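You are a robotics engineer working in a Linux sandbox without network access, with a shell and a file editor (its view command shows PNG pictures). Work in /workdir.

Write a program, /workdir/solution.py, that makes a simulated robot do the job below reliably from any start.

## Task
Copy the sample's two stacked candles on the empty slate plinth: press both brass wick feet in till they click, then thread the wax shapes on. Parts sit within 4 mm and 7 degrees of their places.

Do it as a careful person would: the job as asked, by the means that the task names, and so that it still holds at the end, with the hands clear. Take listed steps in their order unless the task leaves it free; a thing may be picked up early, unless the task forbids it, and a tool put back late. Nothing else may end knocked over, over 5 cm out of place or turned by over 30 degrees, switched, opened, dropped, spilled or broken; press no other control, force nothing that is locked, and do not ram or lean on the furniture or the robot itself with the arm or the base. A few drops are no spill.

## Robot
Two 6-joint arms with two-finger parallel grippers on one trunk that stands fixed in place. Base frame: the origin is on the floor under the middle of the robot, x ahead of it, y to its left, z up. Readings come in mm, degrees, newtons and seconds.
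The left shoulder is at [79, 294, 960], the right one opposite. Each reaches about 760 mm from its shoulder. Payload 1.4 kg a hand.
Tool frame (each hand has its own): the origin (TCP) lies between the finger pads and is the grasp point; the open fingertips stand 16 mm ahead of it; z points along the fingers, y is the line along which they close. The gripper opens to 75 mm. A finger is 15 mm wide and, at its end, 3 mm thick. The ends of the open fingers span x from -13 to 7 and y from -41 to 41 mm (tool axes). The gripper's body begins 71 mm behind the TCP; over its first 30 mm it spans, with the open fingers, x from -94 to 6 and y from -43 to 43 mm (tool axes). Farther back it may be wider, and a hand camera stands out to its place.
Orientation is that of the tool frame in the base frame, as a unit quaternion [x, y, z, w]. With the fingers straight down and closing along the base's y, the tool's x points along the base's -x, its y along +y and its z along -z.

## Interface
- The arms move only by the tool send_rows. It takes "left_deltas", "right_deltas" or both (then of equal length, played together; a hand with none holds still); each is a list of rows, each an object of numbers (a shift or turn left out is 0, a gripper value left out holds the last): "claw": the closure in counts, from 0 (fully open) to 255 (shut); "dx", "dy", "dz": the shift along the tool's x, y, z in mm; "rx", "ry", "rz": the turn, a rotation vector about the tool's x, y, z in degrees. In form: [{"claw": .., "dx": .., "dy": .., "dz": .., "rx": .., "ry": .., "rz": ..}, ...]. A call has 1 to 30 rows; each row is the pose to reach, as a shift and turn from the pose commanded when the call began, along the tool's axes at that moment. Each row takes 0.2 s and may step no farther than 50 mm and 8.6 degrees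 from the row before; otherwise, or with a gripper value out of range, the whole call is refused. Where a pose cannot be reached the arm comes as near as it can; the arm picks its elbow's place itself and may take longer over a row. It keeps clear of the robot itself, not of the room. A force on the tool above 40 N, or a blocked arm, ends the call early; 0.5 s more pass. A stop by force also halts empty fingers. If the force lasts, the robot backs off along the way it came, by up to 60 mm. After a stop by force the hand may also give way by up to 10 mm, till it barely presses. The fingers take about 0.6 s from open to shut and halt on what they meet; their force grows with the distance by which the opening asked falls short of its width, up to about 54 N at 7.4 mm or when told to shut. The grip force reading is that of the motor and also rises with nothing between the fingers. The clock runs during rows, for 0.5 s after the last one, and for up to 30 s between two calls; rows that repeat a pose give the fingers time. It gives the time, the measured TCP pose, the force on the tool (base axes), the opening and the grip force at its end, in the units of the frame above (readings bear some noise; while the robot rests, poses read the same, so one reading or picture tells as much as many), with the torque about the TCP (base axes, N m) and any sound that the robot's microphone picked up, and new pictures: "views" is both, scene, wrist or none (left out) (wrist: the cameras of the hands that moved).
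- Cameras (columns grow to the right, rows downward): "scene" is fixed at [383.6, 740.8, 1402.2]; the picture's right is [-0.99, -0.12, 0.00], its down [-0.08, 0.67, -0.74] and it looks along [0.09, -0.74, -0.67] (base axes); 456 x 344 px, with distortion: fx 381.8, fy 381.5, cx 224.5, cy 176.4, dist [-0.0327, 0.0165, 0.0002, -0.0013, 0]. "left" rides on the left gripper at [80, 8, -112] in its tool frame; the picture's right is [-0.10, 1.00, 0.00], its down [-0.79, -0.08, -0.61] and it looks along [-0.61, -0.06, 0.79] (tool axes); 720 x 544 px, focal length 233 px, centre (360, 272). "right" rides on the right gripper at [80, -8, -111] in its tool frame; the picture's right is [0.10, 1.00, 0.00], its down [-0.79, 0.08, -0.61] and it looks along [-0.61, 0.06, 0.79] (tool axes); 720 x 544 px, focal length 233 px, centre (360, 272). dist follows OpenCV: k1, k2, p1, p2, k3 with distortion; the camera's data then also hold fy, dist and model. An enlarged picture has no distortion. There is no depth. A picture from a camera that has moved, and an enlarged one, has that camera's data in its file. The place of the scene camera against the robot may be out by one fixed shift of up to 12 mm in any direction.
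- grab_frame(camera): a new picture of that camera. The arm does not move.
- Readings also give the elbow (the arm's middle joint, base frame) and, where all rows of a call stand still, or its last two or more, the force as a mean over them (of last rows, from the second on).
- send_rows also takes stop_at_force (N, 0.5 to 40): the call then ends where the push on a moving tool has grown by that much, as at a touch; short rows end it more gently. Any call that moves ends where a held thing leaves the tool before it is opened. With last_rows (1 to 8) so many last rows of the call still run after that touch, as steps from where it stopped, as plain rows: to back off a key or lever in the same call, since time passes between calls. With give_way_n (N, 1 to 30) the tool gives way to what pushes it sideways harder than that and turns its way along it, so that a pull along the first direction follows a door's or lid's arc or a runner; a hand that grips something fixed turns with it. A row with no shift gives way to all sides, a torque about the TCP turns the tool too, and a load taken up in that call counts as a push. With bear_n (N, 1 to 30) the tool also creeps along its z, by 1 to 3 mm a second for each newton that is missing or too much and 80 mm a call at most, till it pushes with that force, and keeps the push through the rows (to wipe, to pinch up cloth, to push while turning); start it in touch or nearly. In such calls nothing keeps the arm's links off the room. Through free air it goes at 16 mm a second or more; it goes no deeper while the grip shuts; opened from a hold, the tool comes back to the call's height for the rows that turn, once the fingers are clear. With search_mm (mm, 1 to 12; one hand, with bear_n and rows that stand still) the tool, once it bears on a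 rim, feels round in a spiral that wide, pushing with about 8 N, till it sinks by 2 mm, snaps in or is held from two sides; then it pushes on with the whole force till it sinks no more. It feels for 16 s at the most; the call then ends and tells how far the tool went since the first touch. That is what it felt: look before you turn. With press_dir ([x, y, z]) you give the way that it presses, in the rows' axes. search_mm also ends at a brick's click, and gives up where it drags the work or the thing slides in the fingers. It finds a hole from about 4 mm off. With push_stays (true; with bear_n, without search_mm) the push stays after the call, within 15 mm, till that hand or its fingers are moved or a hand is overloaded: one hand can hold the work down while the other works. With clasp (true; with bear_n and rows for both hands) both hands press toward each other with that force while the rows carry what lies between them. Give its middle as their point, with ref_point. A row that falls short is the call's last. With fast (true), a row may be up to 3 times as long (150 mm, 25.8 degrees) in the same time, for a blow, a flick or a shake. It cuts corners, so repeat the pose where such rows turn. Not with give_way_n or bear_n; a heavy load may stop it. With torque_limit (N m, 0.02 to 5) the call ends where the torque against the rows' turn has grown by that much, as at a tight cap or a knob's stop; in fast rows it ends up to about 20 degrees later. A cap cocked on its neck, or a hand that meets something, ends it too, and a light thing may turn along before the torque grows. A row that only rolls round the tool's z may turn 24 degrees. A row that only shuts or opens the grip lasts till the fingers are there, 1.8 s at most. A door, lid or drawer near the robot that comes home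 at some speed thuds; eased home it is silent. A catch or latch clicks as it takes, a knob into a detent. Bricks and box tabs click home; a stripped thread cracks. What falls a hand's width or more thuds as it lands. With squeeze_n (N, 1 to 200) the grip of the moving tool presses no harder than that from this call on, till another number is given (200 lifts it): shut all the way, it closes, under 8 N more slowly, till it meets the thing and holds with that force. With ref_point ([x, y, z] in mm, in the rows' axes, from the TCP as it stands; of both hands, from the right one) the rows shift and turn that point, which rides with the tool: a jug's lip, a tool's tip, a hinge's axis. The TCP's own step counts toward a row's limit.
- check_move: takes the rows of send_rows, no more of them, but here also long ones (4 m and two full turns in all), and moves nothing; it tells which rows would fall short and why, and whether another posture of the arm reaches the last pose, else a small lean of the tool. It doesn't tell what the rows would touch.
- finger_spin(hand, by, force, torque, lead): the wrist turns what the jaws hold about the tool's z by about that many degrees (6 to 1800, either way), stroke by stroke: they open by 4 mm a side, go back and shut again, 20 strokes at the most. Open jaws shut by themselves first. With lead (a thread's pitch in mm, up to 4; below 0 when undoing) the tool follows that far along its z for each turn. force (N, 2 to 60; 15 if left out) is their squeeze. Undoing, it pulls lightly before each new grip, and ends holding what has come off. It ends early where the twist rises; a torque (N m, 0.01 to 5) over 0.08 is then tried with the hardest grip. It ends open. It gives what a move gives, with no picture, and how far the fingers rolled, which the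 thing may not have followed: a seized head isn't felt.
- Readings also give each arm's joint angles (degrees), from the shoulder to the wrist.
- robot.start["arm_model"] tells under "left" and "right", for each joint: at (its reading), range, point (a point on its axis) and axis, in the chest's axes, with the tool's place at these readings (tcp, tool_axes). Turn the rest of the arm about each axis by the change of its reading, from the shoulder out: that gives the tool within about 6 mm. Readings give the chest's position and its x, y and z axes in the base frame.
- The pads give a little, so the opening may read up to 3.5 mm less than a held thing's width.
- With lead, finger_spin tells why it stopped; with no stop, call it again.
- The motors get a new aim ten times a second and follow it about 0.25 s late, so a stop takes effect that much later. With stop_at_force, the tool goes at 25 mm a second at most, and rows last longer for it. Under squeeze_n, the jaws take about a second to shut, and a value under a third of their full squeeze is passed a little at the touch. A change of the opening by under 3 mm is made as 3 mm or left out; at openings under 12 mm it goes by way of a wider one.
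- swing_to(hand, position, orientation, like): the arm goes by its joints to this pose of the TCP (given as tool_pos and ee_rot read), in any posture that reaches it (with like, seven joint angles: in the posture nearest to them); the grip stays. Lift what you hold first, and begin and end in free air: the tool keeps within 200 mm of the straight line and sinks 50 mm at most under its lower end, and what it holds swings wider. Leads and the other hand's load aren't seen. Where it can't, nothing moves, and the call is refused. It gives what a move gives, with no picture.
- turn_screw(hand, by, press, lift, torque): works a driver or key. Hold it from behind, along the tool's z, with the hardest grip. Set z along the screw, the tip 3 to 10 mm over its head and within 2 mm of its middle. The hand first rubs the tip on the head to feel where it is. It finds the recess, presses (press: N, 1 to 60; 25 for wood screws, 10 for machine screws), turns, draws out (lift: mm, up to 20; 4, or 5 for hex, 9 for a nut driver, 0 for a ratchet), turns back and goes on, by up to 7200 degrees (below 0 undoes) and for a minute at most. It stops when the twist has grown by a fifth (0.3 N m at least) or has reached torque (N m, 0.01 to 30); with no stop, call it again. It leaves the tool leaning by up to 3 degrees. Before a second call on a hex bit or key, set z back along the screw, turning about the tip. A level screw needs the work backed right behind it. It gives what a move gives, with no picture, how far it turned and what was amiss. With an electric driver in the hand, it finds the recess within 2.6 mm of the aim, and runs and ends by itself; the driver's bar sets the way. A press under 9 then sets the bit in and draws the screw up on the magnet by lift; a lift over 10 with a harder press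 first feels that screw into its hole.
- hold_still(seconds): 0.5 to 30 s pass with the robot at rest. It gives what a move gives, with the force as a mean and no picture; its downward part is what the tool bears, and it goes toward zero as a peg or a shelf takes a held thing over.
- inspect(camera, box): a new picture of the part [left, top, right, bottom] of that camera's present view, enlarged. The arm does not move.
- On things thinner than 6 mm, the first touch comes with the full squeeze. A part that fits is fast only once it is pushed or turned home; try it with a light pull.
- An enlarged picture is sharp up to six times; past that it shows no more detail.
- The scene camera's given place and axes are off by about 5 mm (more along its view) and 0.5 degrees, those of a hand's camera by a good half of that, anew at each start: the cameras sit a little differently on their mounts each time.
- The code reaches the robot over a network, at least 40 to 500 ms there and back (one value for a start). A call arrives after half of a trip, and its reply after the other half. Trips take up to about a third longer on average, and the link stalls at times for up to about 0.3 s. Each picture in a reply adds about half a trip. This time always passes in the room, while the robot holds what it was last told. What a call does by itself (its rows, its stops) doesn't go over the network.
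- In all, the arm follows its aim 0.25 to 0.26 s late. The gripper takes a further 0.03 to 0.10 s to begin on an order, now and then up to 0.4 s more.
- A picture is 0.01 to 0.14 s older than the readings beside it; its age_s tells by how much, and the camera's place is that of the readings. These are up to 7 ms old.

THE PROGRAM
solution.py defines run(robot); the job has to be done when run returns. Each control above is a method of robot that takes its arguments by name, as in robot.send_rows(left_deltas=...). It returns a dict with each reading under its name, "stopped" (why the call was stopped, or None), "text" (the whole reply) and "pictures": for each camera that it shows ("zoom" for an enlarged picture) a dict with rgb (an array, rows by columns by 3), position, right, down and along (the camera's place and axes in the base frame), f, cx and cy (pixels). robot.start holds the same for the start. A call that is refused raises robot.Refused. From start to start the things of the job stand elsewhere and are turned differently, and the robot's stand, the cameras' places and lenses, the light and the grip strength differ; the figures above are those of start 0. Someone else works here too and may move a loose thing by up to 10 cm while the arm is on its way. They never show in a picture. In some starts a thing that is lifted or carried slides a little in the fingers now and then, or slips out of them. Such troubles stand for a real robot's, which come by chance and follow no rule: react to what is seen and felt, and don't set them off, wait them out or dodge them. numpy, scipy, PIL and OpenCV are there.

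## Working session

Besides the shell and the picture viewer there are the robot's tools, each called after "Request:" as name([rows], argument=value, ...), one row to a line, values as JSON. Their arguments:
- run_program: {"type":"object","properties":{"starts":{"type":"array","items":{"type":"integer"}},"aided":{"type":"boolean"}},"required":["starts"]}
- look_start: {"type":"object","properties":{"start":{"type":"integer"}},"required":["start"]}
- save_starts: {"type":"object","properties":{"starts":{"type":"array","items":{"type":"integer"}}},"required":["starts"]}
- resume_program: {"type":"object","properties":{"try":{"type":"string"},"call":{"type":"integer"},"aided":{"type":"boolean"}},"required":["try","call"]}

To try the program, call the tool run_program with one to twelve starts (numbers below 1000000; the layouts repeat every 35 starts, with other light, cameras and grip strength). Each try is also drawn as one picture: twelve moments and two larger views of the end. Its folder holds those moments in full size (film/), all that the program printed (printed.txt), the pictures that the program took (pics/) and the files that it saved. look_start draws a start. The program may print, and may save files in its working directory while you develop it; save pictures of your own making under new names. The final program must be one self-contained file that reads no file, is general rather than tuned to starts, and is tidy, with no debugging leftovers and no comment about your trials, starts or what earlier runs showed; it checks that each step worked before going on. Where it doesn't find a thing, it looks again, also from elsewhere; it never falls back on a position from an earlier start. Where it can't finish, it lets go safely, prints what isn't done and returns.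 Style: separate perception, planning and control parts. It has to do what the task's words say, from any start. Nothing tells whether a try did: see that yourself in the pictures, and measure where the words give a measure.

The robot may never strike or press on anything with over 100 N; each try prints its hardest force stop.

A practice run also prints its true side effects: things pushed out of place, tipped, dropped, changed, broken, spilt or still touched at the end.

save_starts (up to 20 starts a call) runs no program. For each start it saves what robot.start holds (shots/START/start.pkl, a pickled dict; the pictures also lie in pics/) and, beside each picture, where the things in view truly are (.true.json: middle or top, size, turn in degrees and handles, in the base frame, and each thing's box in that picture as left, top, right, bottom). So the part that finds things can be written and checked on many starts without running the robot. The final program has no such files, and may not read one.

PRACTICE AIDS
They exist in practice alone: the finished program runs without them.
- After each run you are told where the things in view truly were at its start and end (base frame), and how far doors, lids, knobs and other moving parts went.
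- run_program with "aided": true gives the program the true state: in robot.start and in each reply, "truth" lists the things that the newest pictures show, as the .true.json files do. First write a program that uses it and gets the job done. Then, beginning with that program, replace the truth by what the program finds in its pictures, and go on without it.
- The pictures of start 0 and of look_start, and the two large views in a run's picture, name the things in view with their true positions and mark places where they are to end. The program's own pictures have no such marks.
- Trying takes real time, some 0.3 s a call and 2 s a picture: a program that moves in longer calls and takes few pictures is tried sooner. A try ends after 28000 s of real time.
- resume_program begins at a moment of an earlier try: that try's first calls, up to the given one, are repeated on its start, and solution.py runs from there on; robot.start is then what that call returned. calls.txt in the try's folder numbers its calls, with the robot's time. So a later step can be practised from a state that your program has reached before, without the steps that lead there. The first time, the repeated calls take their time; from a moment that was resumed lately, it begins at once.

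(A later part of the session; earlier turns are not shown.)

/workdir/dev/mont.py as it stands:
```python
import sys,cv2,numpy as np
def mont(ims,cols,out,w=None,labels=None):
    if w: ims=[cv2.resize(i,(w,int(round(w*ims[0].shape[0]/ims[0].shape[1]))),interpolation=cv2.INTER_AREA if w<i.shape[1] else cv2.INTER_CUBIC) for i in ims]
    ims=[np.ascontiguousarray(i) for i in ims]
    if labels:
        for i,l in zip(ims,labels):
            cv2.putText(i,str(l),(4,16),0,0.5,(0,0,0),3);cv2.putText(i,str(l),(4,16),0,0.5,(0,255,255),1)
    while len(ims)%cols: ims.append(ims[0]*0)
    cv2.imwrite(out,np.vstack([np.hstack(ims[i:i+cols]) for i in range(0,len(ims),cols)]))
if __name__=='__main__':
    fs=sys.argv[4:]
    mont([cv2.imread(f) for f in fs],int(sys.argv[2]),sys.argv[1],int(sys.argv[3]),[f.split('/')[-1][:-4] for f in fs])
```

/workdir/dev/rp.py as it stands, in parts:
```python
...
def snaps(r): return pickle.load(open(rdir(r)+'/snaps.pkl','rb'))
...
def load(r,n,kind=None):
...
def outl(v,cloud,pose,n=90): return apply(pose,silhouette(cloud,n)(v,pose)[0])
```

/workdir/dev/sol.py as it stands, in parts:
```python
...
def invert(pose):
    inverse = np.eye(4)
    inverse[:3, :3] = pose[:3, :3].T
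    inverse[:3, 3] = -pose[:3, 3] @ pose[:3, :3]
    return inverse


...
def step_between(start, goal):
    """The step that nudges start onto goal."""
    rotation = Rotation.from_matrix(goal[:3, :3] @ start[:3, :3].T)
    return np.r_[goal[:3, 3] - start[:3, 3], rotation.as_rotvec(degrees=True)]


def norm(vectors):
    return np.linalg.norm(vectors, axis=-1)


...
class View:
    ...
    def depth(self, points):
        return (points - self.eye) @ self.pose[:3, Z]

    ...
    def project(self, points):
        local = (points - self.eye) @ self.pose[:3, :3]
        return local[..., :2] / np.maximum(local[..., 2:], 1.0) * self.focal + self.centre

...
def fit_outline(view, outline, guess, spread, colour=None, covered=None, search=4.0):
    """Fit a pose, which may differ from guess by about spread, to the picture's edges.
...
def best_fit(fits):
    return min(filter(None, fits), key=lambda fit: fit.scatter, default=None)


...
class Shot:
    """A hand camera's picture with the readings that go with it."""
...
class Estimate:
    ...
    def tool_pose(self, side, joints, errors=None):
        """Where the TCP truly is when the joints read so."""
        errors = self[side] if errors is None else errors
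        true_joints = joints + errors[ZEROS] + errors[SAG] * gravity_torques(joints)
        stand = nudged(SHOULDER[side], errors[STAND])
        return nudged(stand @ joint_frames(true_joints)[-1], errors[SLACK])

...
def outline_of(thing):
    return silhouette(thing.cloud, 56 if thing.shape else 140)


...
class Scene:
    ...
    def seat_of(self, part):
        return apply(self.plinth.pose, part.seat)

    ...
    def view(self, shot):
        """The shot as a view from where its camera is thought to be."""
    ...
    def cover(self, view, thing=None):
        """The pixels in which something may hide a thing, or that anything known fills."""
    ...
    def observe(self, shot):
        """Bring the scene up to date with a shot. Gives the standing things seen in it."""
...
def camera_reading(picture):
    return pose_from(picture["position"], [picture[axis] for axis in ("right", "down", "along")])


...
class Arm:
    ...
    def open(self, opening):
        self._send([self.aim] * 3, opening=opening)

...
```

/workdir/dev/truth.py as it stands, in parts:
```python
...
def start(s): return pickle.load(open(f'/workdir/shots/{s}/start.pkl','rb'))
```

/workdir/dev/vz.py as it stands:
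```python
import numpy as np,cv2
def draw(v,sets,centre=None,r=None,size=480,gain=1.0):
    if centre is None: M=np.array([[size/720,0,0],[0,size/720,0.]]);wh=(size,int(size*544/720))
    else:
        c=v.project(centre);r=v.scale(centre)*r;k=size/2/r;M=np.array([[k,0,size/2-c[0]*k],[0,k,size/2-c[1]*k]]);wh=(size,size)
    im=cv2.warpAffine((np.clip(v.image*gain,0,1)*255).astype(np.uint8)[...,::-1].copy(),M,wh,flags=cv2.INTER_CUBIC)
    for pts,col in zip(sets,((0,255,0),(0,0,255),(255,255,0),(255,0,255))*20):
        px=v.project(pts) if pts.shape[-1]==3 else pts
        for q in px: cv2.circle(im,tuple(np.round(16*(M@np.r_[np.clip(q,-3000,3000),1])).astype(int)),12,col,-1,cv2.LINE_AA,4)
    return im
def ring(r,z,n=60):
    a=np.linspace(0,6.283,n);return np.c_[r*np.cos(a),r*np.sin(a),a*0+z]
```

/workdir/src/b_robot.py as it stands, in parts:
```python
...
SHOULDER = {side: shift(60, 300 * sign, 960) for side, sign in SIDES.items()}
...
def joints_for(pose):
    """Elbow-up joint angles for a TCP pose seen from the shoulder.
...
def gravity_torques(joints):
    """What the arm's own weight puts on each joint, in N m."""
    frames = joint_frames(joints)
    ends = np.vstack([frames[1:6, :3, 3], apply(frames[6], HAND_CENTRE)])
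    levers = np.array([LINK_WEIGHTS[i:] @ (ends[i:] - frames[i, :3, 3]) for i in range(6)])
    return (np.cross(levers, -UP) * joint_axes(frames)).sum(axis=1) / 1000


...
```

View /workdir/dev/a.png

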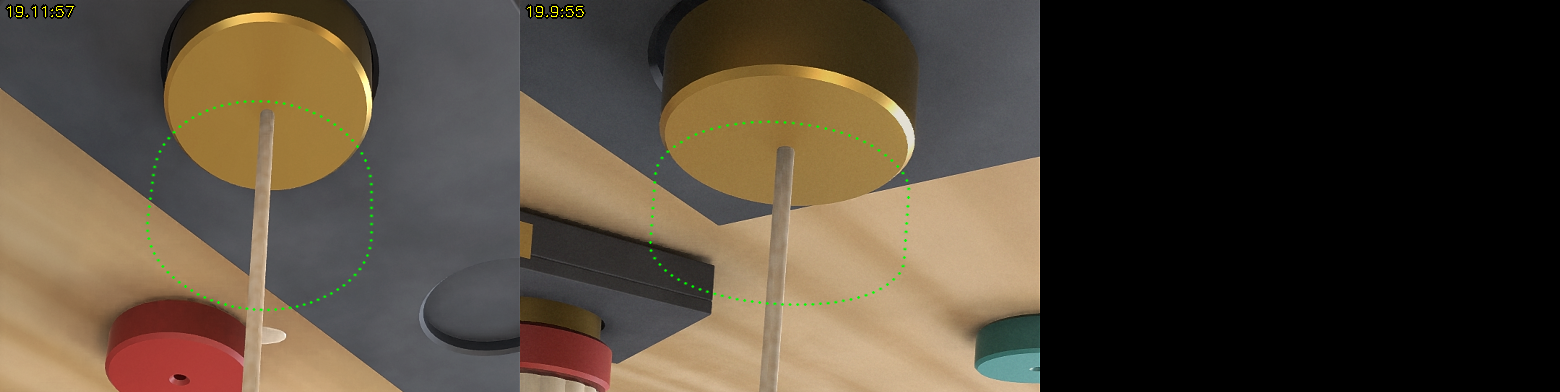

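```bash
cd /workdir/dev; cat > o1.py <<'E'
from rp import *
ims=[];L=[]
for a in sys.argv[1:]:
    r,n=a.split(':');n=int(n);sc,sh,_=load(r,n,'observe');v=sc.view(sh)
    ts=[t for t in sc.things if t.pose is not None and t.state!='missing' and v.depth(t.position)>30]
    A=np.vstack([v.project(outl(v,t.cloud,t.pose)) for t in ts])
    seen=sc.observe(sh);v=sc.view(sh)
    B=[np.vstack([v.project(outl(v,t.cloud,t.pose)) for t in seen])] if seen else []
    ims.append(draw(v,[A]+B,size=int(os.environ.get('S',520))));L.append(a)
mont(ims,min(len(ims),int(os.environ.get('C',3))),'a.png',labels=L)
E
python3 o1.py 19.11:54 19.9:52 19.1:89 19.10:477 19.3:160 19.0:144; grep -n -E "^ *(5[0-9]) " ../runs/019_start11/calls.txt | cut -c1-200; awk '$1>=60 && $1<=100' ../runs/019_start1/log.txt | cut -c1-200
```

```text
50:50 137.4 s send_rows
51:51 138.3 s send_rows
52:52 139.9 s send_rows
53:53 143.3 s send_rows
54:54 143.4 s inspect
55:55 145.9 s send_rows
56:56 148.4 s send_rows
57:57 148.5 s inspect
58:58 148.8 s inspect
59:59 150.5 s send_rows
  64  161.0   settle 7 [-0.5 -1.3 -3.3]
  65  162.6   over [-1.5 -1.6  1.1]
  66  166.3    HEARD snap None
  66  166.3   let go [-1.5 -2.5  0.9]
  69  170.2   look #69 right f682 n=2 P 0.1s footed wick:missing>mounted@[574.1  56.9]
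  69  170.2 ==  footed wick
  69  170.2   plan [429.4 536. ] left h30 ease 1.00 lean 30.0 tcp [-3.  72.4] y 0.0 roll 0.0 via None 0.2s
  73  185.7   look #73 left f233 n=4 0.2s
  75  189.2   settle 1 [-1.  -1.1  1.9]
  77  190.8   look #77 left f906 n=1 0.1s
  78  192.4   settle 1 [ 1.1 -0.3  2.7]
  80  194.7   settle 2 [-0.3  0.9  0.1]
  82  196.6   close 1.9
  83  198.2   stance h340 low 0 ease 1.00
  85  203.7   look #85 left f693 n=2 P 0.2s
  88  208.6   grip #88 w 1.9 was lean 30.1 tcp [-2.6 72.5] y 0.0 roll 0.0 now lean 30.0 tcp [-0.9 71.2] y -0.1 roll 0.0
  89  208.6   look #89 left f582 n=0 0.3s empty plinth:standing>missing@[580.5 108. ] orange ball:standing>missing@[605.6 -48. ]
  94  214.4   settle 5 [ 0.1  0.6 -0.7]
  95  216.1   over [-0.2 -0.1  0.4]
  96  219.7    HEARD snap None
  96  219.7   let go [-0.5  0.  -0.6]
  99  223.4   look #99 left f663 n=2 0.4s footed wick:missing>standing@[594.2 157. ]
```

View /workdir/dev/a.png

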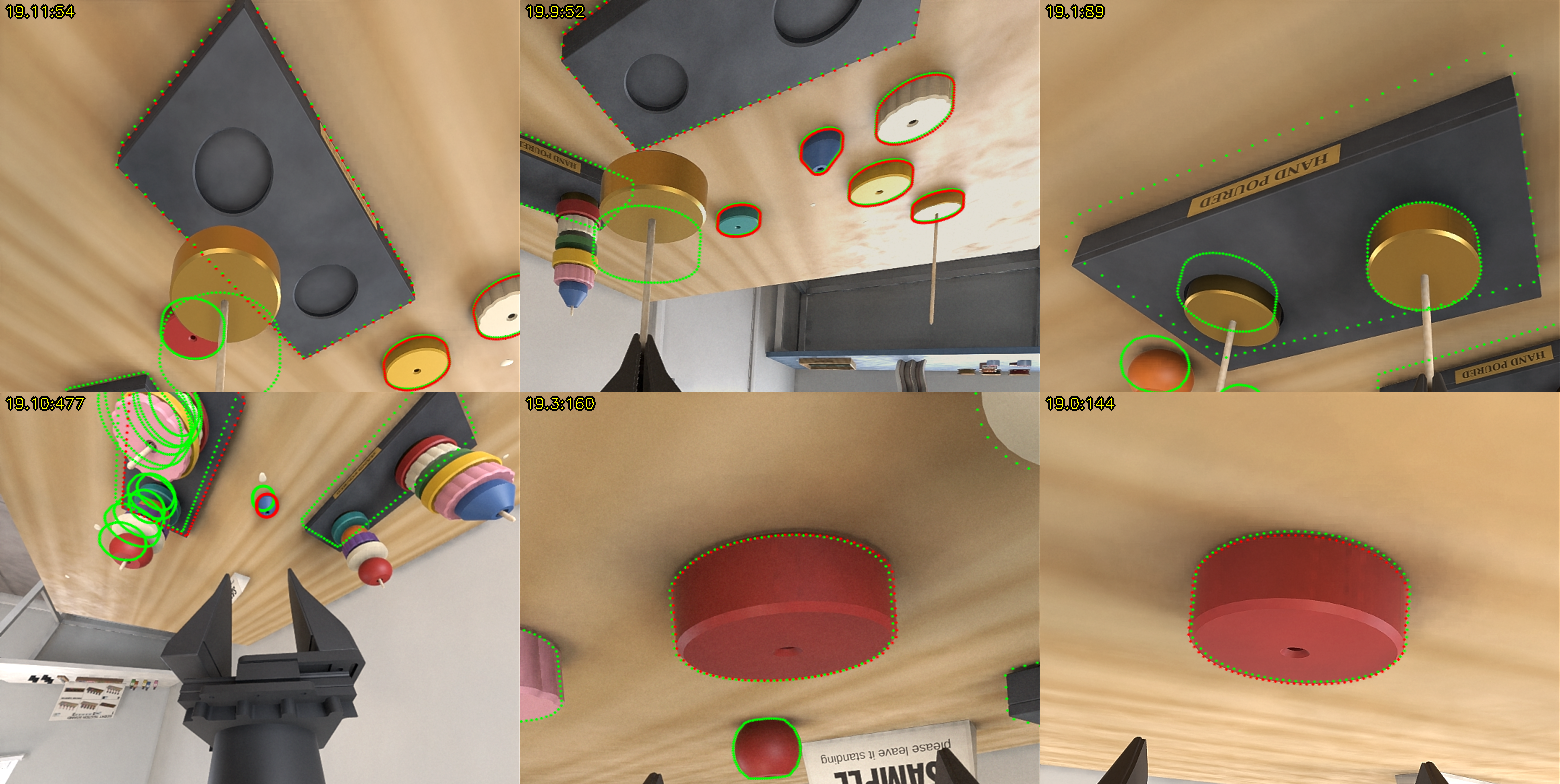

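```bash
cd /workdir/dev; cat > t1.py <<'E'
from rp import *
np.set_printoptions(precision=2,suppress=True,linewidth=200)
ims=[];L=[]
for r,ns in (('19.1',(85,88,89,99)),('19.10',(477,))):
  for n in ns:
    sc,sh,_=load(r,n);v=sc.view(sh);print(r,n,sh.joints,sh.picture.get('age_s'),gravity_torques(sh.joints),v.eye)
    print('   ',sc.estimate[sh.side])
    ts=[t for t in (sc.plinth,sc.sample)]
    ims.append(draw(v,[np.vstack([v.project(outl(v,t.cloud,t.pose)) for t in ts])],size=520));L.append(f'{r}:{n}')
mont(ims,3,'a.png',labels=L)
E
python3 t1.py; awk '$1>=450 && $1<=495' ../runs/019_start10/log.txt | cut -c1-200;  awk '$1>=150 && $1<=170' ../runs/019_start3/log.txt | cut -c1-400; grep -h -i -E "age|network|trip" ../runs/019_start1/pics/*89*.json | head; ls ../runs/019_start1/pics | tail -3
```

```text
19.1 85 [-13.93  45.13  41.56  69.5    0.79   4.93] 0.042 [ 0.   11.76  5.62  0.56 -0.01  0.  ] [ 438.07  226.04 1050.54]
    [  0.48   0.16  -0.23  -6.15   2.48   0.47   0.     0.05   0.1    0.38   0.6    0.   -18.44   3.56   3.54   0.04  -0.7    0.     1.31   1.17  -1.47  -0.11  -0.03  -0.25   0.12  -0.67  -0.27  -0.02
  -0.    -0.01]
19.1 88 [-14.47  51.82  61.2   43.94   0.69   4.49] 0.027 [ 0.   12.58  5.77  0.54 -0.01 -0.  ] [460.26 216.39 912.47]
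    [  0.47   0.19  -0.43  -5.97   2.49   0.43   0.     0.05   0.1    0.38   0.61   0.   -18.51   3.52   2.49   0.05  -0.73   0.     1.31   1.17  -1.47  -0.12  -0.03  -0.2   -1.21   0.09  -0.65   0.07
  -0.02  -0.02]
19.1 89 [-14.47  51.85  61.04  43.96   0.69   4.47] 0.044 [ 0.   12.58  5.77  0.54 -0.01 -0.  ] [460.75 216.24 912.79]
    [  0.47   0.19  -0.43  -5.97   2.49   0.43   0.     0.05   0.1    0.38   0.61   0.   -18.51   3.52   2.49   0.05  -0.73   0.     1.31   1.17  -1.47  -0.12  -0.03  -0.2   -1.21   0.09  -0.65   0.07
  -0.02  -0.02]
19.1 99 [-14.92  53.56  43.49  58.49   0.39   4.33] 0.021 [ 0.   12.8   5.83  0.57 -0.    0.  ] [470.79 210.04 975.36]
    [  0.47   0.19  -0.43  -5.97   2.49   0.43   0.     0.05   0.1    0.38   0.61   0.   -18.51   3.52   2.49   0.05  -0.73   0.     1.31   1.17  -1.47  -0.12  -0.03  -0.2   -0.37   0.03  -0.2    0.02
  -0.01  -0.01]
19.10 477 [-23.02  57.22  27.26  76.12   7.36  27.15] 0.048 [ 0.   12.74  5.46  0.46 -0.06 -0.  ] [ 466.69  190.01 1019.71]
    [-0.05  0.07 -0.3   4.14 -0.62 -1.33  0.    0.04  0.06  0.42  0.88  0.    8.8  -1.11 -5.73  0.02 -0.61 -0.    1.79  1.25  2.13 -0.03 -0.1  -0.57 -0.06 -0.08 -0.41 -0.08  0.   -0.  ]
 450  886.8   over [-0.5  0.3 29.3]
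 451  888.7   let go [0.  0.3 4.4]
 454  891.8   look #454 right f633 n=1 P 0.1s red ball:missing>mounted@[421.9  16.5]
 454  891.8 ==  blue cone
 454  891.8   plan [642.9  24.6] left h330 ease 0.98 lean 45.0 tcp [-4.2 17.1] y 0.0 roll 0.0 via None 0.3s
 459  914.2   look #459 left f233 n=2 0.1s
 461  921.1   settle 1 [-1.7 -0.1  6. ]
 463  922.2   look #463 left f826 n=1 0.1s
 466  926.0   settle 3 [-1.1 -0.5  1.1]
 467  927.5   settle 1 [-1.1 -0.5  0.5]
 469  930.8   close 32.8
 470  932.5   stance h260 low 0 ease 0.87
 471  936.6    HEARD thud stopped in row 11 (left hand): the held thing left the tool; the commanded pose is now the measured one
 471  936.6 SETBACK stopped in row 11 (left hand): the held thing left the tool; the commanded pose is now the measured one
 472  937.6   close 0.0
 475  943.7   look #475 left f233 n=2 0.1s blue cone:missing>standing@[558.  90.]
 475  943.7   plan [558.  90.] left h310 ease 0.96 lean 15.0 tcp [-1.6 18.1] y 0.0 roll 0.0 via None 0.4s
 477  949.5   look #477 left f233 n=2 P 0.3s sample:standing>missing@[680.8 200.3]
 479  953.8   settle 1 [-0.6  0.1  0.8]
 481  955.0   look #481 left f917 n=1 0.3s
 483  957.9   settle 2 [-1.9 -0.  -0.5]
 485  960.3   settle 2 [ 0.1 -0.8 -0.7]
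 487  963.8   close 33.1
 488  965.6   stance h340 low 0 ease 0.99
 490  971.4   look #490 left f576 n=1 P 0.2s
 493  974.8   grip #493 w 33.1 was lean 14.9 tcp [-2.2 17.1] y 0.0 roll 0.0 now lean 14.9 tcp [ 0.2 18.2] y -0.1 roll 0.1
 494  974.8   look #494 left f689 n=1 P 0.2s
 151  328.8   look #151 right f543 n=2 0.1s red disc:missing>standing@[ 530.7 -110. ]
 151  328.8   plan [ 530.7 -110. ] left h310 ease 0.99 lean 54.0 tcp [-4.9 16.1] y 0.0 roll 0.0 via None 0.2s
 156  349.4   look #156 left f233 n=6 0.2s
 158  355.2   settle 1 [1.2 0.6 2.5]
 160  356.1   look #160 left f778 n=1 0.1s sample:standing>standing@[731.5 -50.8] empty plinth:standing>standing@[586.3 152.1] red disc:standing>standing@[ 529.6 -113.8] teal disc:standing>standing@[465.5 260.8] red ball:standing>standing@[ 623.8 -263.4]
 164  360.1   settle 4 [1.5 0.5 1.3]
 165  361.5   settle 1 [-0.1  0.8 -0.8]
 167  364.4   close 52.6
 168  366.0   stance h290 low 3 ease 0.67
 170  371.6   look #170 left f477 n=7 P 0.2s
217_zoom.png
220_scene.json
220_scene.pnggrep: ../runs/019_start1/pics/*89*.json: No such file or directory
```

View /workdir/dev/a.png

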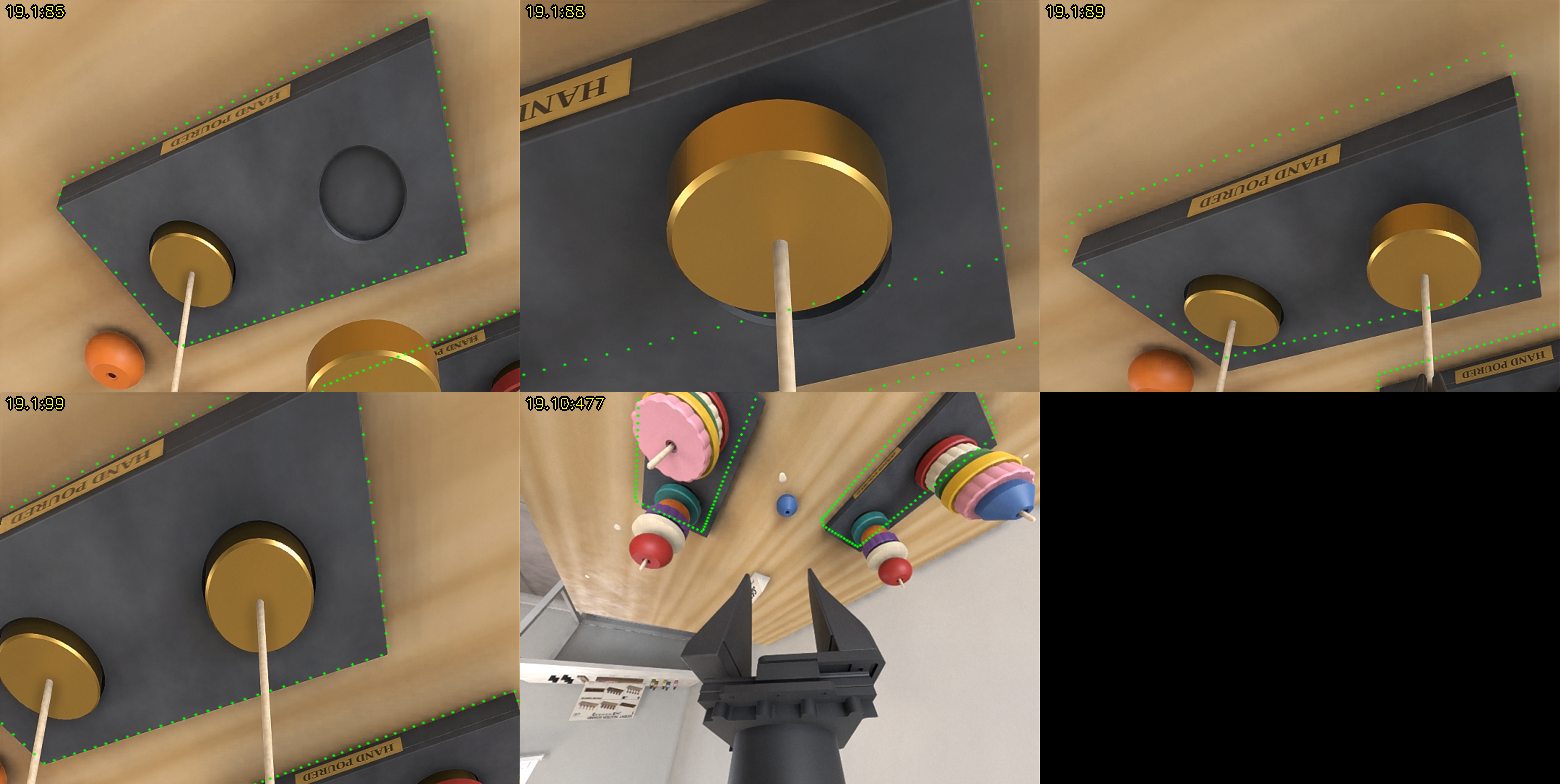

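```bash
cd /workdir; cat > solution.py <<'E'
def run(robot):
    print(robot.start['text'][:1500])
    robot.inspect(camera='scene',box=[40,60,280,240])
    robot.grab_frame(camera='left')
    print(robot.hold_still(seconds=1)['text'][:600])
E
cat runs/019_start1/printed.txt | tail -20; ls runs/019_start1
```

```text
Not done, as the empty plinth is nowhere to be seen. Not in place: footed wick, red disc, yellow disc, teal disc, cream rosette, pink rosette, purple rosette, green saucer, cream saucer, orange ball, red ball, blue cone.
RESULT BAD red disc [ -49.3 -392.6  -29. ] tilt 0; cream ros
calls.txt
film
film.png
log.txt
pics
printed.txt
snaps.pkl
solution.py
```

Request:
resume_program(try="019_start1", call=87)

```text
start 1: the program ran to its end; ended at 211 s after 3 calls; force stops 0; side effects: sc wick0 is still touched; picture: runs/020_start1/film.png
truly, at the start (base frame, mm): empty slate plinth middle [574.0, 110.0, 750.0], turned -96.0 degrees; red wax disc middle [531.0, -231.0, 748.0], turned 147.0 degrees; cream wax rosette middle [432.0, 260.0, 749.0], turned -64.0 degrees; green wax saucer middle [414.0, 76.0, 751.0], turned 114.0 degrees; yellow wax disc middle [599.0, 529.0, 748.0], turned -172.0 degrees; pink wax rosette middle [386.0, -45.0, 749.0], turned -117.0 degrees; blue wax cone middle [424.0, 373.0, 753.0], turned 64.0 degrees; teal wax disc middle [560.0, 400.0, 748.0], turned -36.0 degrees; orange wax ball middle [600.0, -45.0, 755.0], turned 7.0 degrees; purple wax rosette middle [467.0, -92.0, 749.0], turned -117.0 degrees; cream wax saucer middle [335.0, 36.0, 751.0], turned 102.0 degrees; red wax ball middle [674.0, -48.0, 755.0], turned -43.0 degrees; footed wick middle [421.0, 534.0, 811.0], turned -58.0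 degrees; footed wick middle [390.0, -345.0, 811.0], turned 151.0 degrees
truly, at the end (base frame, mm): empty slate plinth middle [574.0, 110.0, 750.0], turned -97.0 degrees; red wax disc middle [531.0, -231.0, 748.0], turned 147.0 degrees; cream wax rosette middle [432.0, 260.0, 749.0], turned -64.0 degrees; green wax saucer middle [414.0, 76.0, 751.0], turned 114.0 degrees; yellow wax disc middle [599.0, 529.0, 748.0], turned -172.0 degrees; pink wax rosette middle [386.0, -45.0, 749.0], turned -117.0 degrees; blue wax cone middle [424.0, 373.0, 753.0], turned 64.0 degrees; teal wax disc middle [560.0, 400.0, 748.0], turned -36.0 degrees; orange wax ball middle [600.0, -45.0, 755.0], turned 7.0 degrees; purple wax rosette middle [467.0, -92.0, 749.0], turned -117.0 degrees; cream wax saucer middle [335.0, 36.0, 751.0], turned 102.0 degrees; red wax ball middle [674.0, -48.0, 755.0], turned -43.0 degrees; footed wick middle [574.0, 166.0, 855.0], turned -108.0 degrees; footed wick middle [568.0, 59.0, 826.0], turned -97.0 degrees; finished sample middle [749.0, 164.0, 818.0], turned -90.0 degrees; sample sign middle [760.0, -97.0, 766.0], turned -72.0 degrees
t: 208.6
left_tool_pos: [573.7, 168.0, 844.6]
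left_ee_rot: [0.163, 0.966, -0.023, 0.198]
left_ft_force: [-2.7, 1.0, -1.3]
left_moment: [0.0, -0.03, -0.02]
left_gripper_width: 1.9
left_gripper_force: 50.1
left_joint angles: [14.6, 51.8, 0.0, 61.2, 43.9, 89.3, -4.5]
left_elbow: [279.9, 243.0, 1122.9]
right_tool_pos: [155.4, -561.6, 1030.6]
right_ee_rot: [0.569, 0.814, -0.066, 0.093]
right_ft_force: [-0.2, 0.3, -0.5]
right_moment: [0.0, 0.04, -0.03]
right_gripper_width: 50.2
right_gripper_force: 0.1
right_joint angles: [-69.9, -0.1, 0.0, 92.3, 74.7, 90.1, 0.0]
right_elbow: [67.0, -318.1, 1224.2]
left joints allow a turn about the tool's z of: [110.0, -120.0]
chest position: [-0.1, 0.1, 960.0]
chest axes: [[1.0, 0.0, 0.0], [0.0, 1.0, 0.0], [0.0, 0.0, 1.0]]
t: 210.7
left_tool_pos: [575.9, 167.5, 847.6]
left_ee_rot: [0.163, 0.965, -0.024, 0.203]
left_ft_force: [-1.5, 1.3, -1.7]
left_mean force: [-2.24, 0.58, -0.95]
left_moment: [0.0, 0.0, 0.02]
left_gripper_width: 1.9
left_gripper_force: 49.6
left_joint angles: [14.6, 51.8, 0.0, 60.7, 43.9, 89.3, -4.5]
left_elbow: [279.9, 243.0, 1122.9]
right_tool_pos: [155.4, -561.6, 1030.6]
right_ee_rot: [0.569, 0.814, -0.066, 0.093]
right_ft_force: [0.6, -0.6, -0.1]
right_mean force: [-0.04, -0.14, 0.05]
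right_moment: [0.03, 0.02, -0.01]
right_gripper_width: 50.2
right_gripper_force: 0.1
right_joint angles: [-6
```

```bash
cd /workdir; ls runs/020_start1/pics; cd dev; python3 -c "
from mont import mont;import cv2,glob
ims=[cv2.resize(cv2.imread(f),(720,544)) for f in sorted(glob.glob('../runs/020_start1/pics/*.png'))[-2:]];mont(ims,2,'a.png')"
```

```text
114_zoom.json
114_zoom.png
116_left.json
116_left.png
```

View /workdir/dev/a.png

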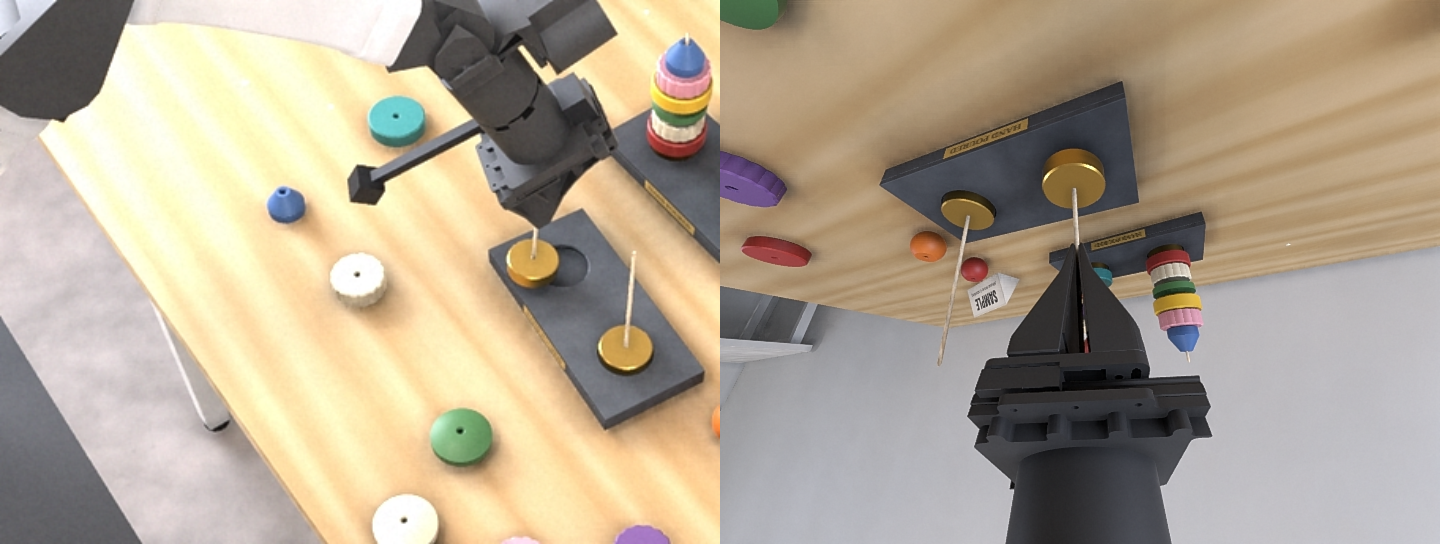

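```bash
cd /workdir/dev; cat > t1.py <<'E'
from rp import *
import json
np.set_printoptions(precision=2,suppress=True,linewidth=200)
ims=[];L=[]
sc,sh,_=load('19.1',89)
def show(sh):
    v=sc.view(sh);print(sh.joints,v.eye)
    ts=[t for t in sc.things if t.state!='held' and v.depth(t.position)>30]
    ims.append(draw(v,[np.vstack([v.project(outl(v,t.cloud,t.pose)) for t in ts])],size=720))
    f=fit_outline(v,outline_of(sc.plinth),sc.plinth.pose,np.array([20,20,20,5,5,5]),'slate',None,18)
    print(step_between(sc.plinth.pose,f.pose),f.support, sc.seat_of(sc.wicks[0]),sc.seat_of(sc.wicks[1]),sc.estimate.tool_pose('left',sh.joints)[:3,3])
show(sh)
d=json.load(open('../runs/020_start1/pics/116_left.json'));print(d)
d['rgb']=cv2.imread('../runs/020_start1/pics/116_left.png')[...,::-1].copy()
j=joints_for(invert(SHOULDER['left'])@camera_reading(d)@invert(sc.estimate.mounts['left']))
show(Shot('left',j,1.9,d))
mont(ims,2,'a.png')
E
python3 t1.py
```

```text
[-14.47  51.85  61.04  43.96   0.69   4.47] [460.75 216.24 912.79]
[ 6.76 -1.47  5.14 -0.24 -0.36 -0.04] 0.9714285714285714 [574.17  56.41 755.  ] [586.76 159.64 755.  ] [576.24 164.8  851.98]
{'position': [465.0, 212.9, 917.4], 'right': [0.408, 0.9111, 0.0573], 'down': [0.4268, -0.2459, 0.8703], 'along': [0.8071, -0.3307, -0.4891], 'f': 233.0, 'cx': 360.0, 'cy': 272.0, 'age_s': 0.038}
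[-14.54  51.76  61.16  43.9    0.67   4.47] [460.44 215.78 913.  ]
[ 7.66 -2.4   6.41 -0.28 -0.53 -0.11] 0.9642857142857143 [574.17  56.41 755.  ] [586.76 159.64 755.  ] [575.9  164.24 852.24]
```

View /workdir/dev/a.png

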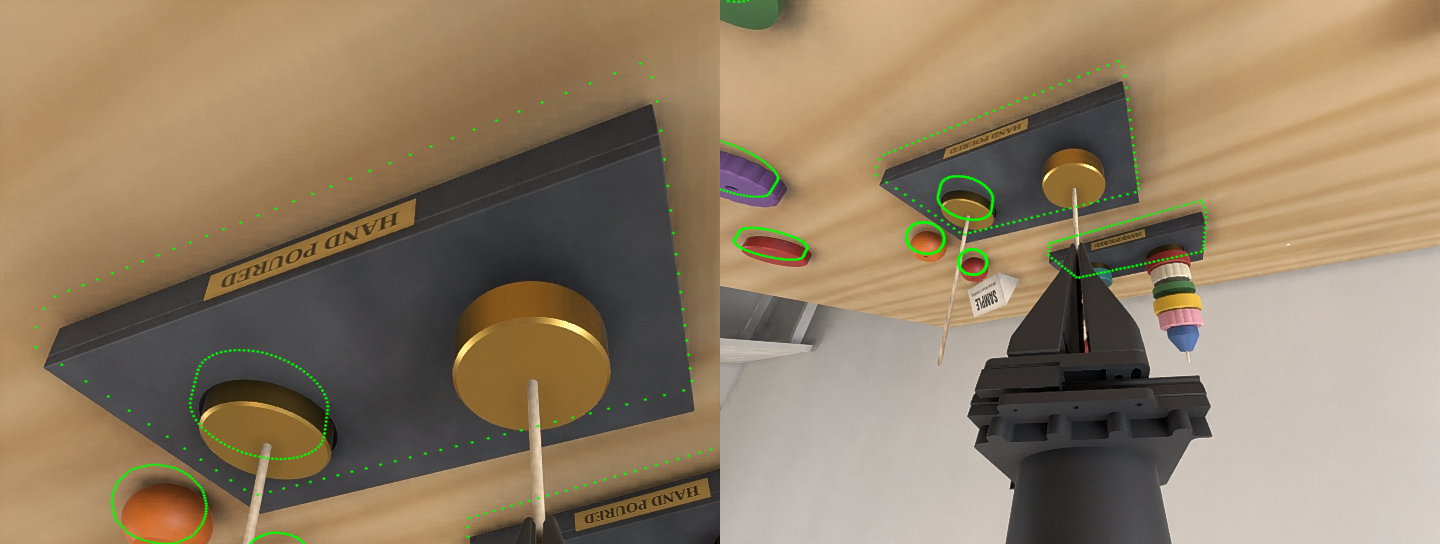

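```bash
cd /workdir/dev; cat > t2.py <<'E'
from rp import *
np.set_printoptions(precision=2,suppress=True,linewidth=200)
R=[]
for s in sys.argv[1:]:
  r='19.'+s;S=snaps(r)
  for (n,k) in S:
    if k=='observe' and (n-1,'grip') in S:
        sc,sh,_=load(r,n,k);v=sc.view(sh)
        f=best_fit(fit_outline(v,outline_of(sc.plinth),sc.plinth.pose,np.array([10,10,10,.3,.3,.3]),'slate',sc.cover(v,sc.plinth),q) for q in (3,14))
        if f: R.append((int(s),n,norm((f.pose-sc.plinth.pose)[:3,3]),f.support,sh.picture['age_s'],*(sh.joints-S[n-1,'grip']['joints'])))
R=np.array(R);np.save(f'/tmp/t2_{sys.argv[1]}.npy',R)
E
export OMP_NUM_THREADS=1; python3 t2.py 0 1 3 7 8 9 & python3 t2.py 10 11 12 13 14 15; wait; python3 -c "
import numpy as np
np.set_printoptions(precision=2,suppress=True,linewidth=200)
R=np.vstack([np.load('/tmp/t2_0.npy'),np.load('/tmp/t2_10.npy')]);print(len(R),np.percentile(R[:,2],[50,90,97]));print(R[np.argsort(-R[:,2])[:10]]);d=abs(R[:,5:]).max(1);print(np.percentile(d,[50,90,97]));print(R[np.argsort(-d)[:8]])"
```

```text
135 [0.74 1.33 1.95]
[[  1.    89.     8.62   0.97   0.04   0.     0.03  -0.16   0.01   0.    -0.01]
 [  9.    56.     2.74   0.94   0.05   0.     0.    -0.     0.    -0.    -0.  ]
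 [ 12.   161.     2.05   0.94   0.11   0.     0.    -0.     0.    -0.     0.  ]
 [  8.    63.     2.01   0.97   0.04   0.    -0.     0.    -0.     0.     0.  ]
 [ 13.   256.     1.95   1.     0.04   0.     0.    -0.     0.     0.    -0.  ]
 [  0.   284.     1.92   1.     0.04   0.     0.     0.     0.     0.     0.  ]
 [ 15.   310.     1.8    0.94   0.04   0.    -0.01  -0.01   0.01   0.    -0.01]
 [  3.    60.     1.7    0.96   0.04   0.     0.    -0.     0.    -0.     0.  ]
 [  0.    78.     1.68   0.92   0.03   0.     0.     0.     0.     0.     0.  ]
 [ 13.    57.     1.66   0.96   0.03   0.     0.     0.     0.     0.     0.  ]]
[0.   0.03 0.05]
[[ 13.   330.     0.56   1.     0.04  -0.12   0.11  -0.25   0.16  -0.01  -0.05]
 [  1.    89.     8.62   0.97   0.04   0.     0.03  -0.16   0.01   0.    -0.01]
 [  9.   448.     0.44   1.     0.04   0.    -0.08   0.11  -0.06  -0.    -0.  ]
 [  7.   357.     1.21   0.91   0.13   0.    -0.01  -0.     0.01   0.05   0.03]
 [  8.   425.     0.86   1.     0.03  -0.01   0.03  -0.05   0.04   0.    -0.  ]
 [ 12.    64.     0.78   0.95   0.13  -0.01  -0.01   0.05  -0.03  -0.    -0.  ]
 [  0.   191.     0.3    0.99   0.04   0.    -0.04   0.04  -0.02  -0.     0.01]
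 [ 10.   243.     0.54   0.99   0.06   0.    -0.03   0.02  -0.04   0.     0.01]]
```

```bash
cd /workdir; for s in 8 9 15; do awk '/==  orange ball/{f=1;next} /== /{f=0} f' runs/019_start$s/log.txt | grep -E "plan|grip|let go|over|stance" | cut -c1-170; done; cat runs/019_start*/log.txt | grep -A1 " grip #" | grep look | grep -vc " P "; cat runs/019_start*/log.txt | grep -B2 "HEARD.*left the tool" | grep -v "^--" | cut -c1-70 | paste - - - | cut -c1-190
```

```text
 198  400.4   plan [ 490.2 -243.4] right h70 ease 0.93 lean -12.0 tcp [ 1.2 17.9] y 0.0 roll 0.0 via None 0.5s
 213  435.1   stance h300 low 0 ease 0.90
 219  446.6   grip #219 w 36.4 was lean -11.9 tcp [ 0.7 16.3] y 0.0 roll 0.0 now lean -8.0 tcp [ 0.3 16.5] y 0.2 roll -0.2
 228  454.8   over [-0.2  0.8 99.1]
 229  457.8   let go [ 0.9 -0.3 39.6]
 253  500.9   plan [442.5  15.6] left h40 ease 0.92 lean -12.0 tcp [ 1.2 17.9] y 0.0 roll 0.0 via None 0.5s
 265  518.9   stance h250 low 0 ease 0.91
 271  530.8   grip #271 w 36.3 was lean -12.2 tcp [ 1.3 15.9] y 0.0 roll 0.0 now lean -7.3 tcp [ 0.2 17.3] y 0.0 roll -0.2
 277  537.2   over [ -0.1   1.2 100.5]
 278  540.2   let go [ 1.   1.1 39.8]
 229  530.2   plan [ 490.9 -103.7] right h110 ease 0.92 lean -12.0 tcp [ 1.2 17.9] y 0.0 roll 0.0 via None 0.5s
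 245  566.1   stance h90 low 0 ease 0.84
 250  574.4   grip #250 w 36.4 was lean -12.0 tcp [ 1.  17.3] y 0.0 roll 0.0 now lean -7.5 tcp [ 0.7 17.3] y -0.0 roll 0.2
 256  581.0   over [  0.4  -0.6 101.3]
 257  584.1   let go [ 1.3 -0.3 39.6]
16
  51  142.2   close 1.8	  52  143.8   stance h40 low 0 ease 1.00	  53  145.4    HEARD None stopped in row 5 (right hand): the held thin
 124  324.6   close 52.2	 125  326.3   stance h170 low 0 ease 0.47	 126  328.1    HEARD thud stopped in row 6 (right hand): the held thin
 294  638.0   settle 1 [-0.7  0.1 -0.5]	 296  641.1   close 45.4	 297  643.0    HEARD None stopped in row 5 (right hand): the held thin
 469  930.8   close 32.8	 470  932.5   stance h260 low 0 ease 0.87	 471  936.6    HEARD thud stopped in row 11 (left hand): the held thin
 175  361.4   close 45.5	 176  363.1   stance h10 low 5 ease 0.97	 177  367.8    HEARD thud stopped in row 19 (right hand): the held thi
  95  260.3   stance h310 low 0 ease 0.99	  97  264.0   look #97 left f660 n=2 P 0.1s	  99  267.4    HEARD thud stopped in row 6 (left hand): the held thing
 137  372.1   close 52.9	 138  373.8   stance h320 low 0 ease 0.91	 139  376.6    HEARD thud stopped in row 8 (right hand): the held thin
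 300  618.4   close 52.0	 301  620.1   stance h280 low 0 ease 0.93	 302  622.5    HEARD None stopped in row 5 (left hand): the held thing
  74  174.3   close 1.9	  74  174.3   stance h50 low 0 ease 1.00	  75  176.1    HEARD thud stopped in row 6 (right hand): the held thin
 146  305.0   settle 2 [-0.   0.1  1.2]	 148  308.1   close 52.5	 149  311.5    HEARD None stopped in row 5 (left hand): the held thing
 292  561.2   close 48.8	 293  562.9   stance h330 low 7 ease 0.98	 294  565.8    HEARD None stopped in row 5 (left hand): the held thing
 336  630.5   settle 2 [0.4 0.4 0.2]	 338  633.8   close 46.2	 339  636.2    HEARD None stopped in row 5 (left hand): the held thing
```

```bash
cd /workdir; f=$(grep -l "^  99  267.4" runs/019_start*/log.txt); echo $f; awk '$1>=94 && $1<=125' $f | cut -c1-150 | head -14; cat runs/019_start*/log.txt | grep -A1 " grip #" | grep look | grep -v " P " | cut -c1-100; grep -c "" runs/019_start*/printed.txt | head -0; for s in 0 3 7 8 9 10 12 13 14 15; do grep -A1 " grip #" runs/019_start$s/log.txt | grep look | grep -v " P " | awk -v s=$s '{printf "19.%s:%s ", s, $1}'; done
```

```text
runs/019_start15/log.txt
  94  258.6   close 1.8
  95  260.3   stance h310 low 0 ease 0.99
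  97  264.0   look #97 left f660 n=2 P 0.1s
  99  267.4    HEARD thud stopped in row 6 (left hand): the held thing left the tool; the commanded pose is now the measured one
  99  267.4 SETBACK stopped in row 6 (left hand): the held thing left the tool; the commanded pose is now the measured one
 100  268.3   close 0.0
 103  273.2   look #103 left f233 n=8 P 0.2s
 105  277.9   look #105 left f233 n=11 P 0.2s
 110  301.3   look #110 right f233 n=7 P 0.3s
 114  318.4   look #114 left f233 n=8 P 0.2s footed wick:missing>mounted@[343.7 -10.7]
 116  325.8   look #116 left f723 n=2 P 0.1s
 119  333.2   settle 2 [ 0.2  0.3 -0.5]
 121  335.3   close 1.8
 122  339.0    HEARD snap None
 284  587.3   look #284 left f446 n=2 0.1s
  89  208.6   look #89 left f582 n=0 0.3s empty plinth:standing>missing@[580.5 108. ] orange ball:st
 221  481.7   look #221 right f372 n=3 0.1s
 355  732.9   look #355 right f371 n=1 0.1s
 226  464.6   look #226 right f340 n=1 0.1s
 360  701.8   look #360 right f338 n=1 0.1s
 417  784.5   look #417 right f340 n=1 0.1s
 263  524.9   look #263 right f371 n=1 0.1s
 194  472.7   look #194 left f309 n=5 0.2s
 231  461.6   look #231 left f360 n=6 0.1s
 289  552.0   look #289 left f361 n=5 0.1s
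 347  641.2   look #347 left f360 n=4 0.1s
 403  721.5   look #403 left f382 n=2 0.1s
 467  832.6   look #467 left f382 n=1 0.1s
 185  414.6   look #185 left f366 n=4 0.2s
 326  661.4   look #326 left f394 n=2 0.1s
19.0:284 19.3:231 19.3:289 19.3:347 19.3:403 19.3:467 19.7:185 19.7:326 19.12:221 19.12:355 19.13:226 19.13:360 19.13:417 19.14:263 19.15:194 
```

```bash
cd /workdir/dev; S=400 C=4 python3 o1.py 19.15:103 19.15:105 19.15:110 19.15:114 19.0:284 19.3:231 19.3:467 19.7:185 19.12:221 19.13:226 19.14:263 19.15:194
```

```text
(no output)
```

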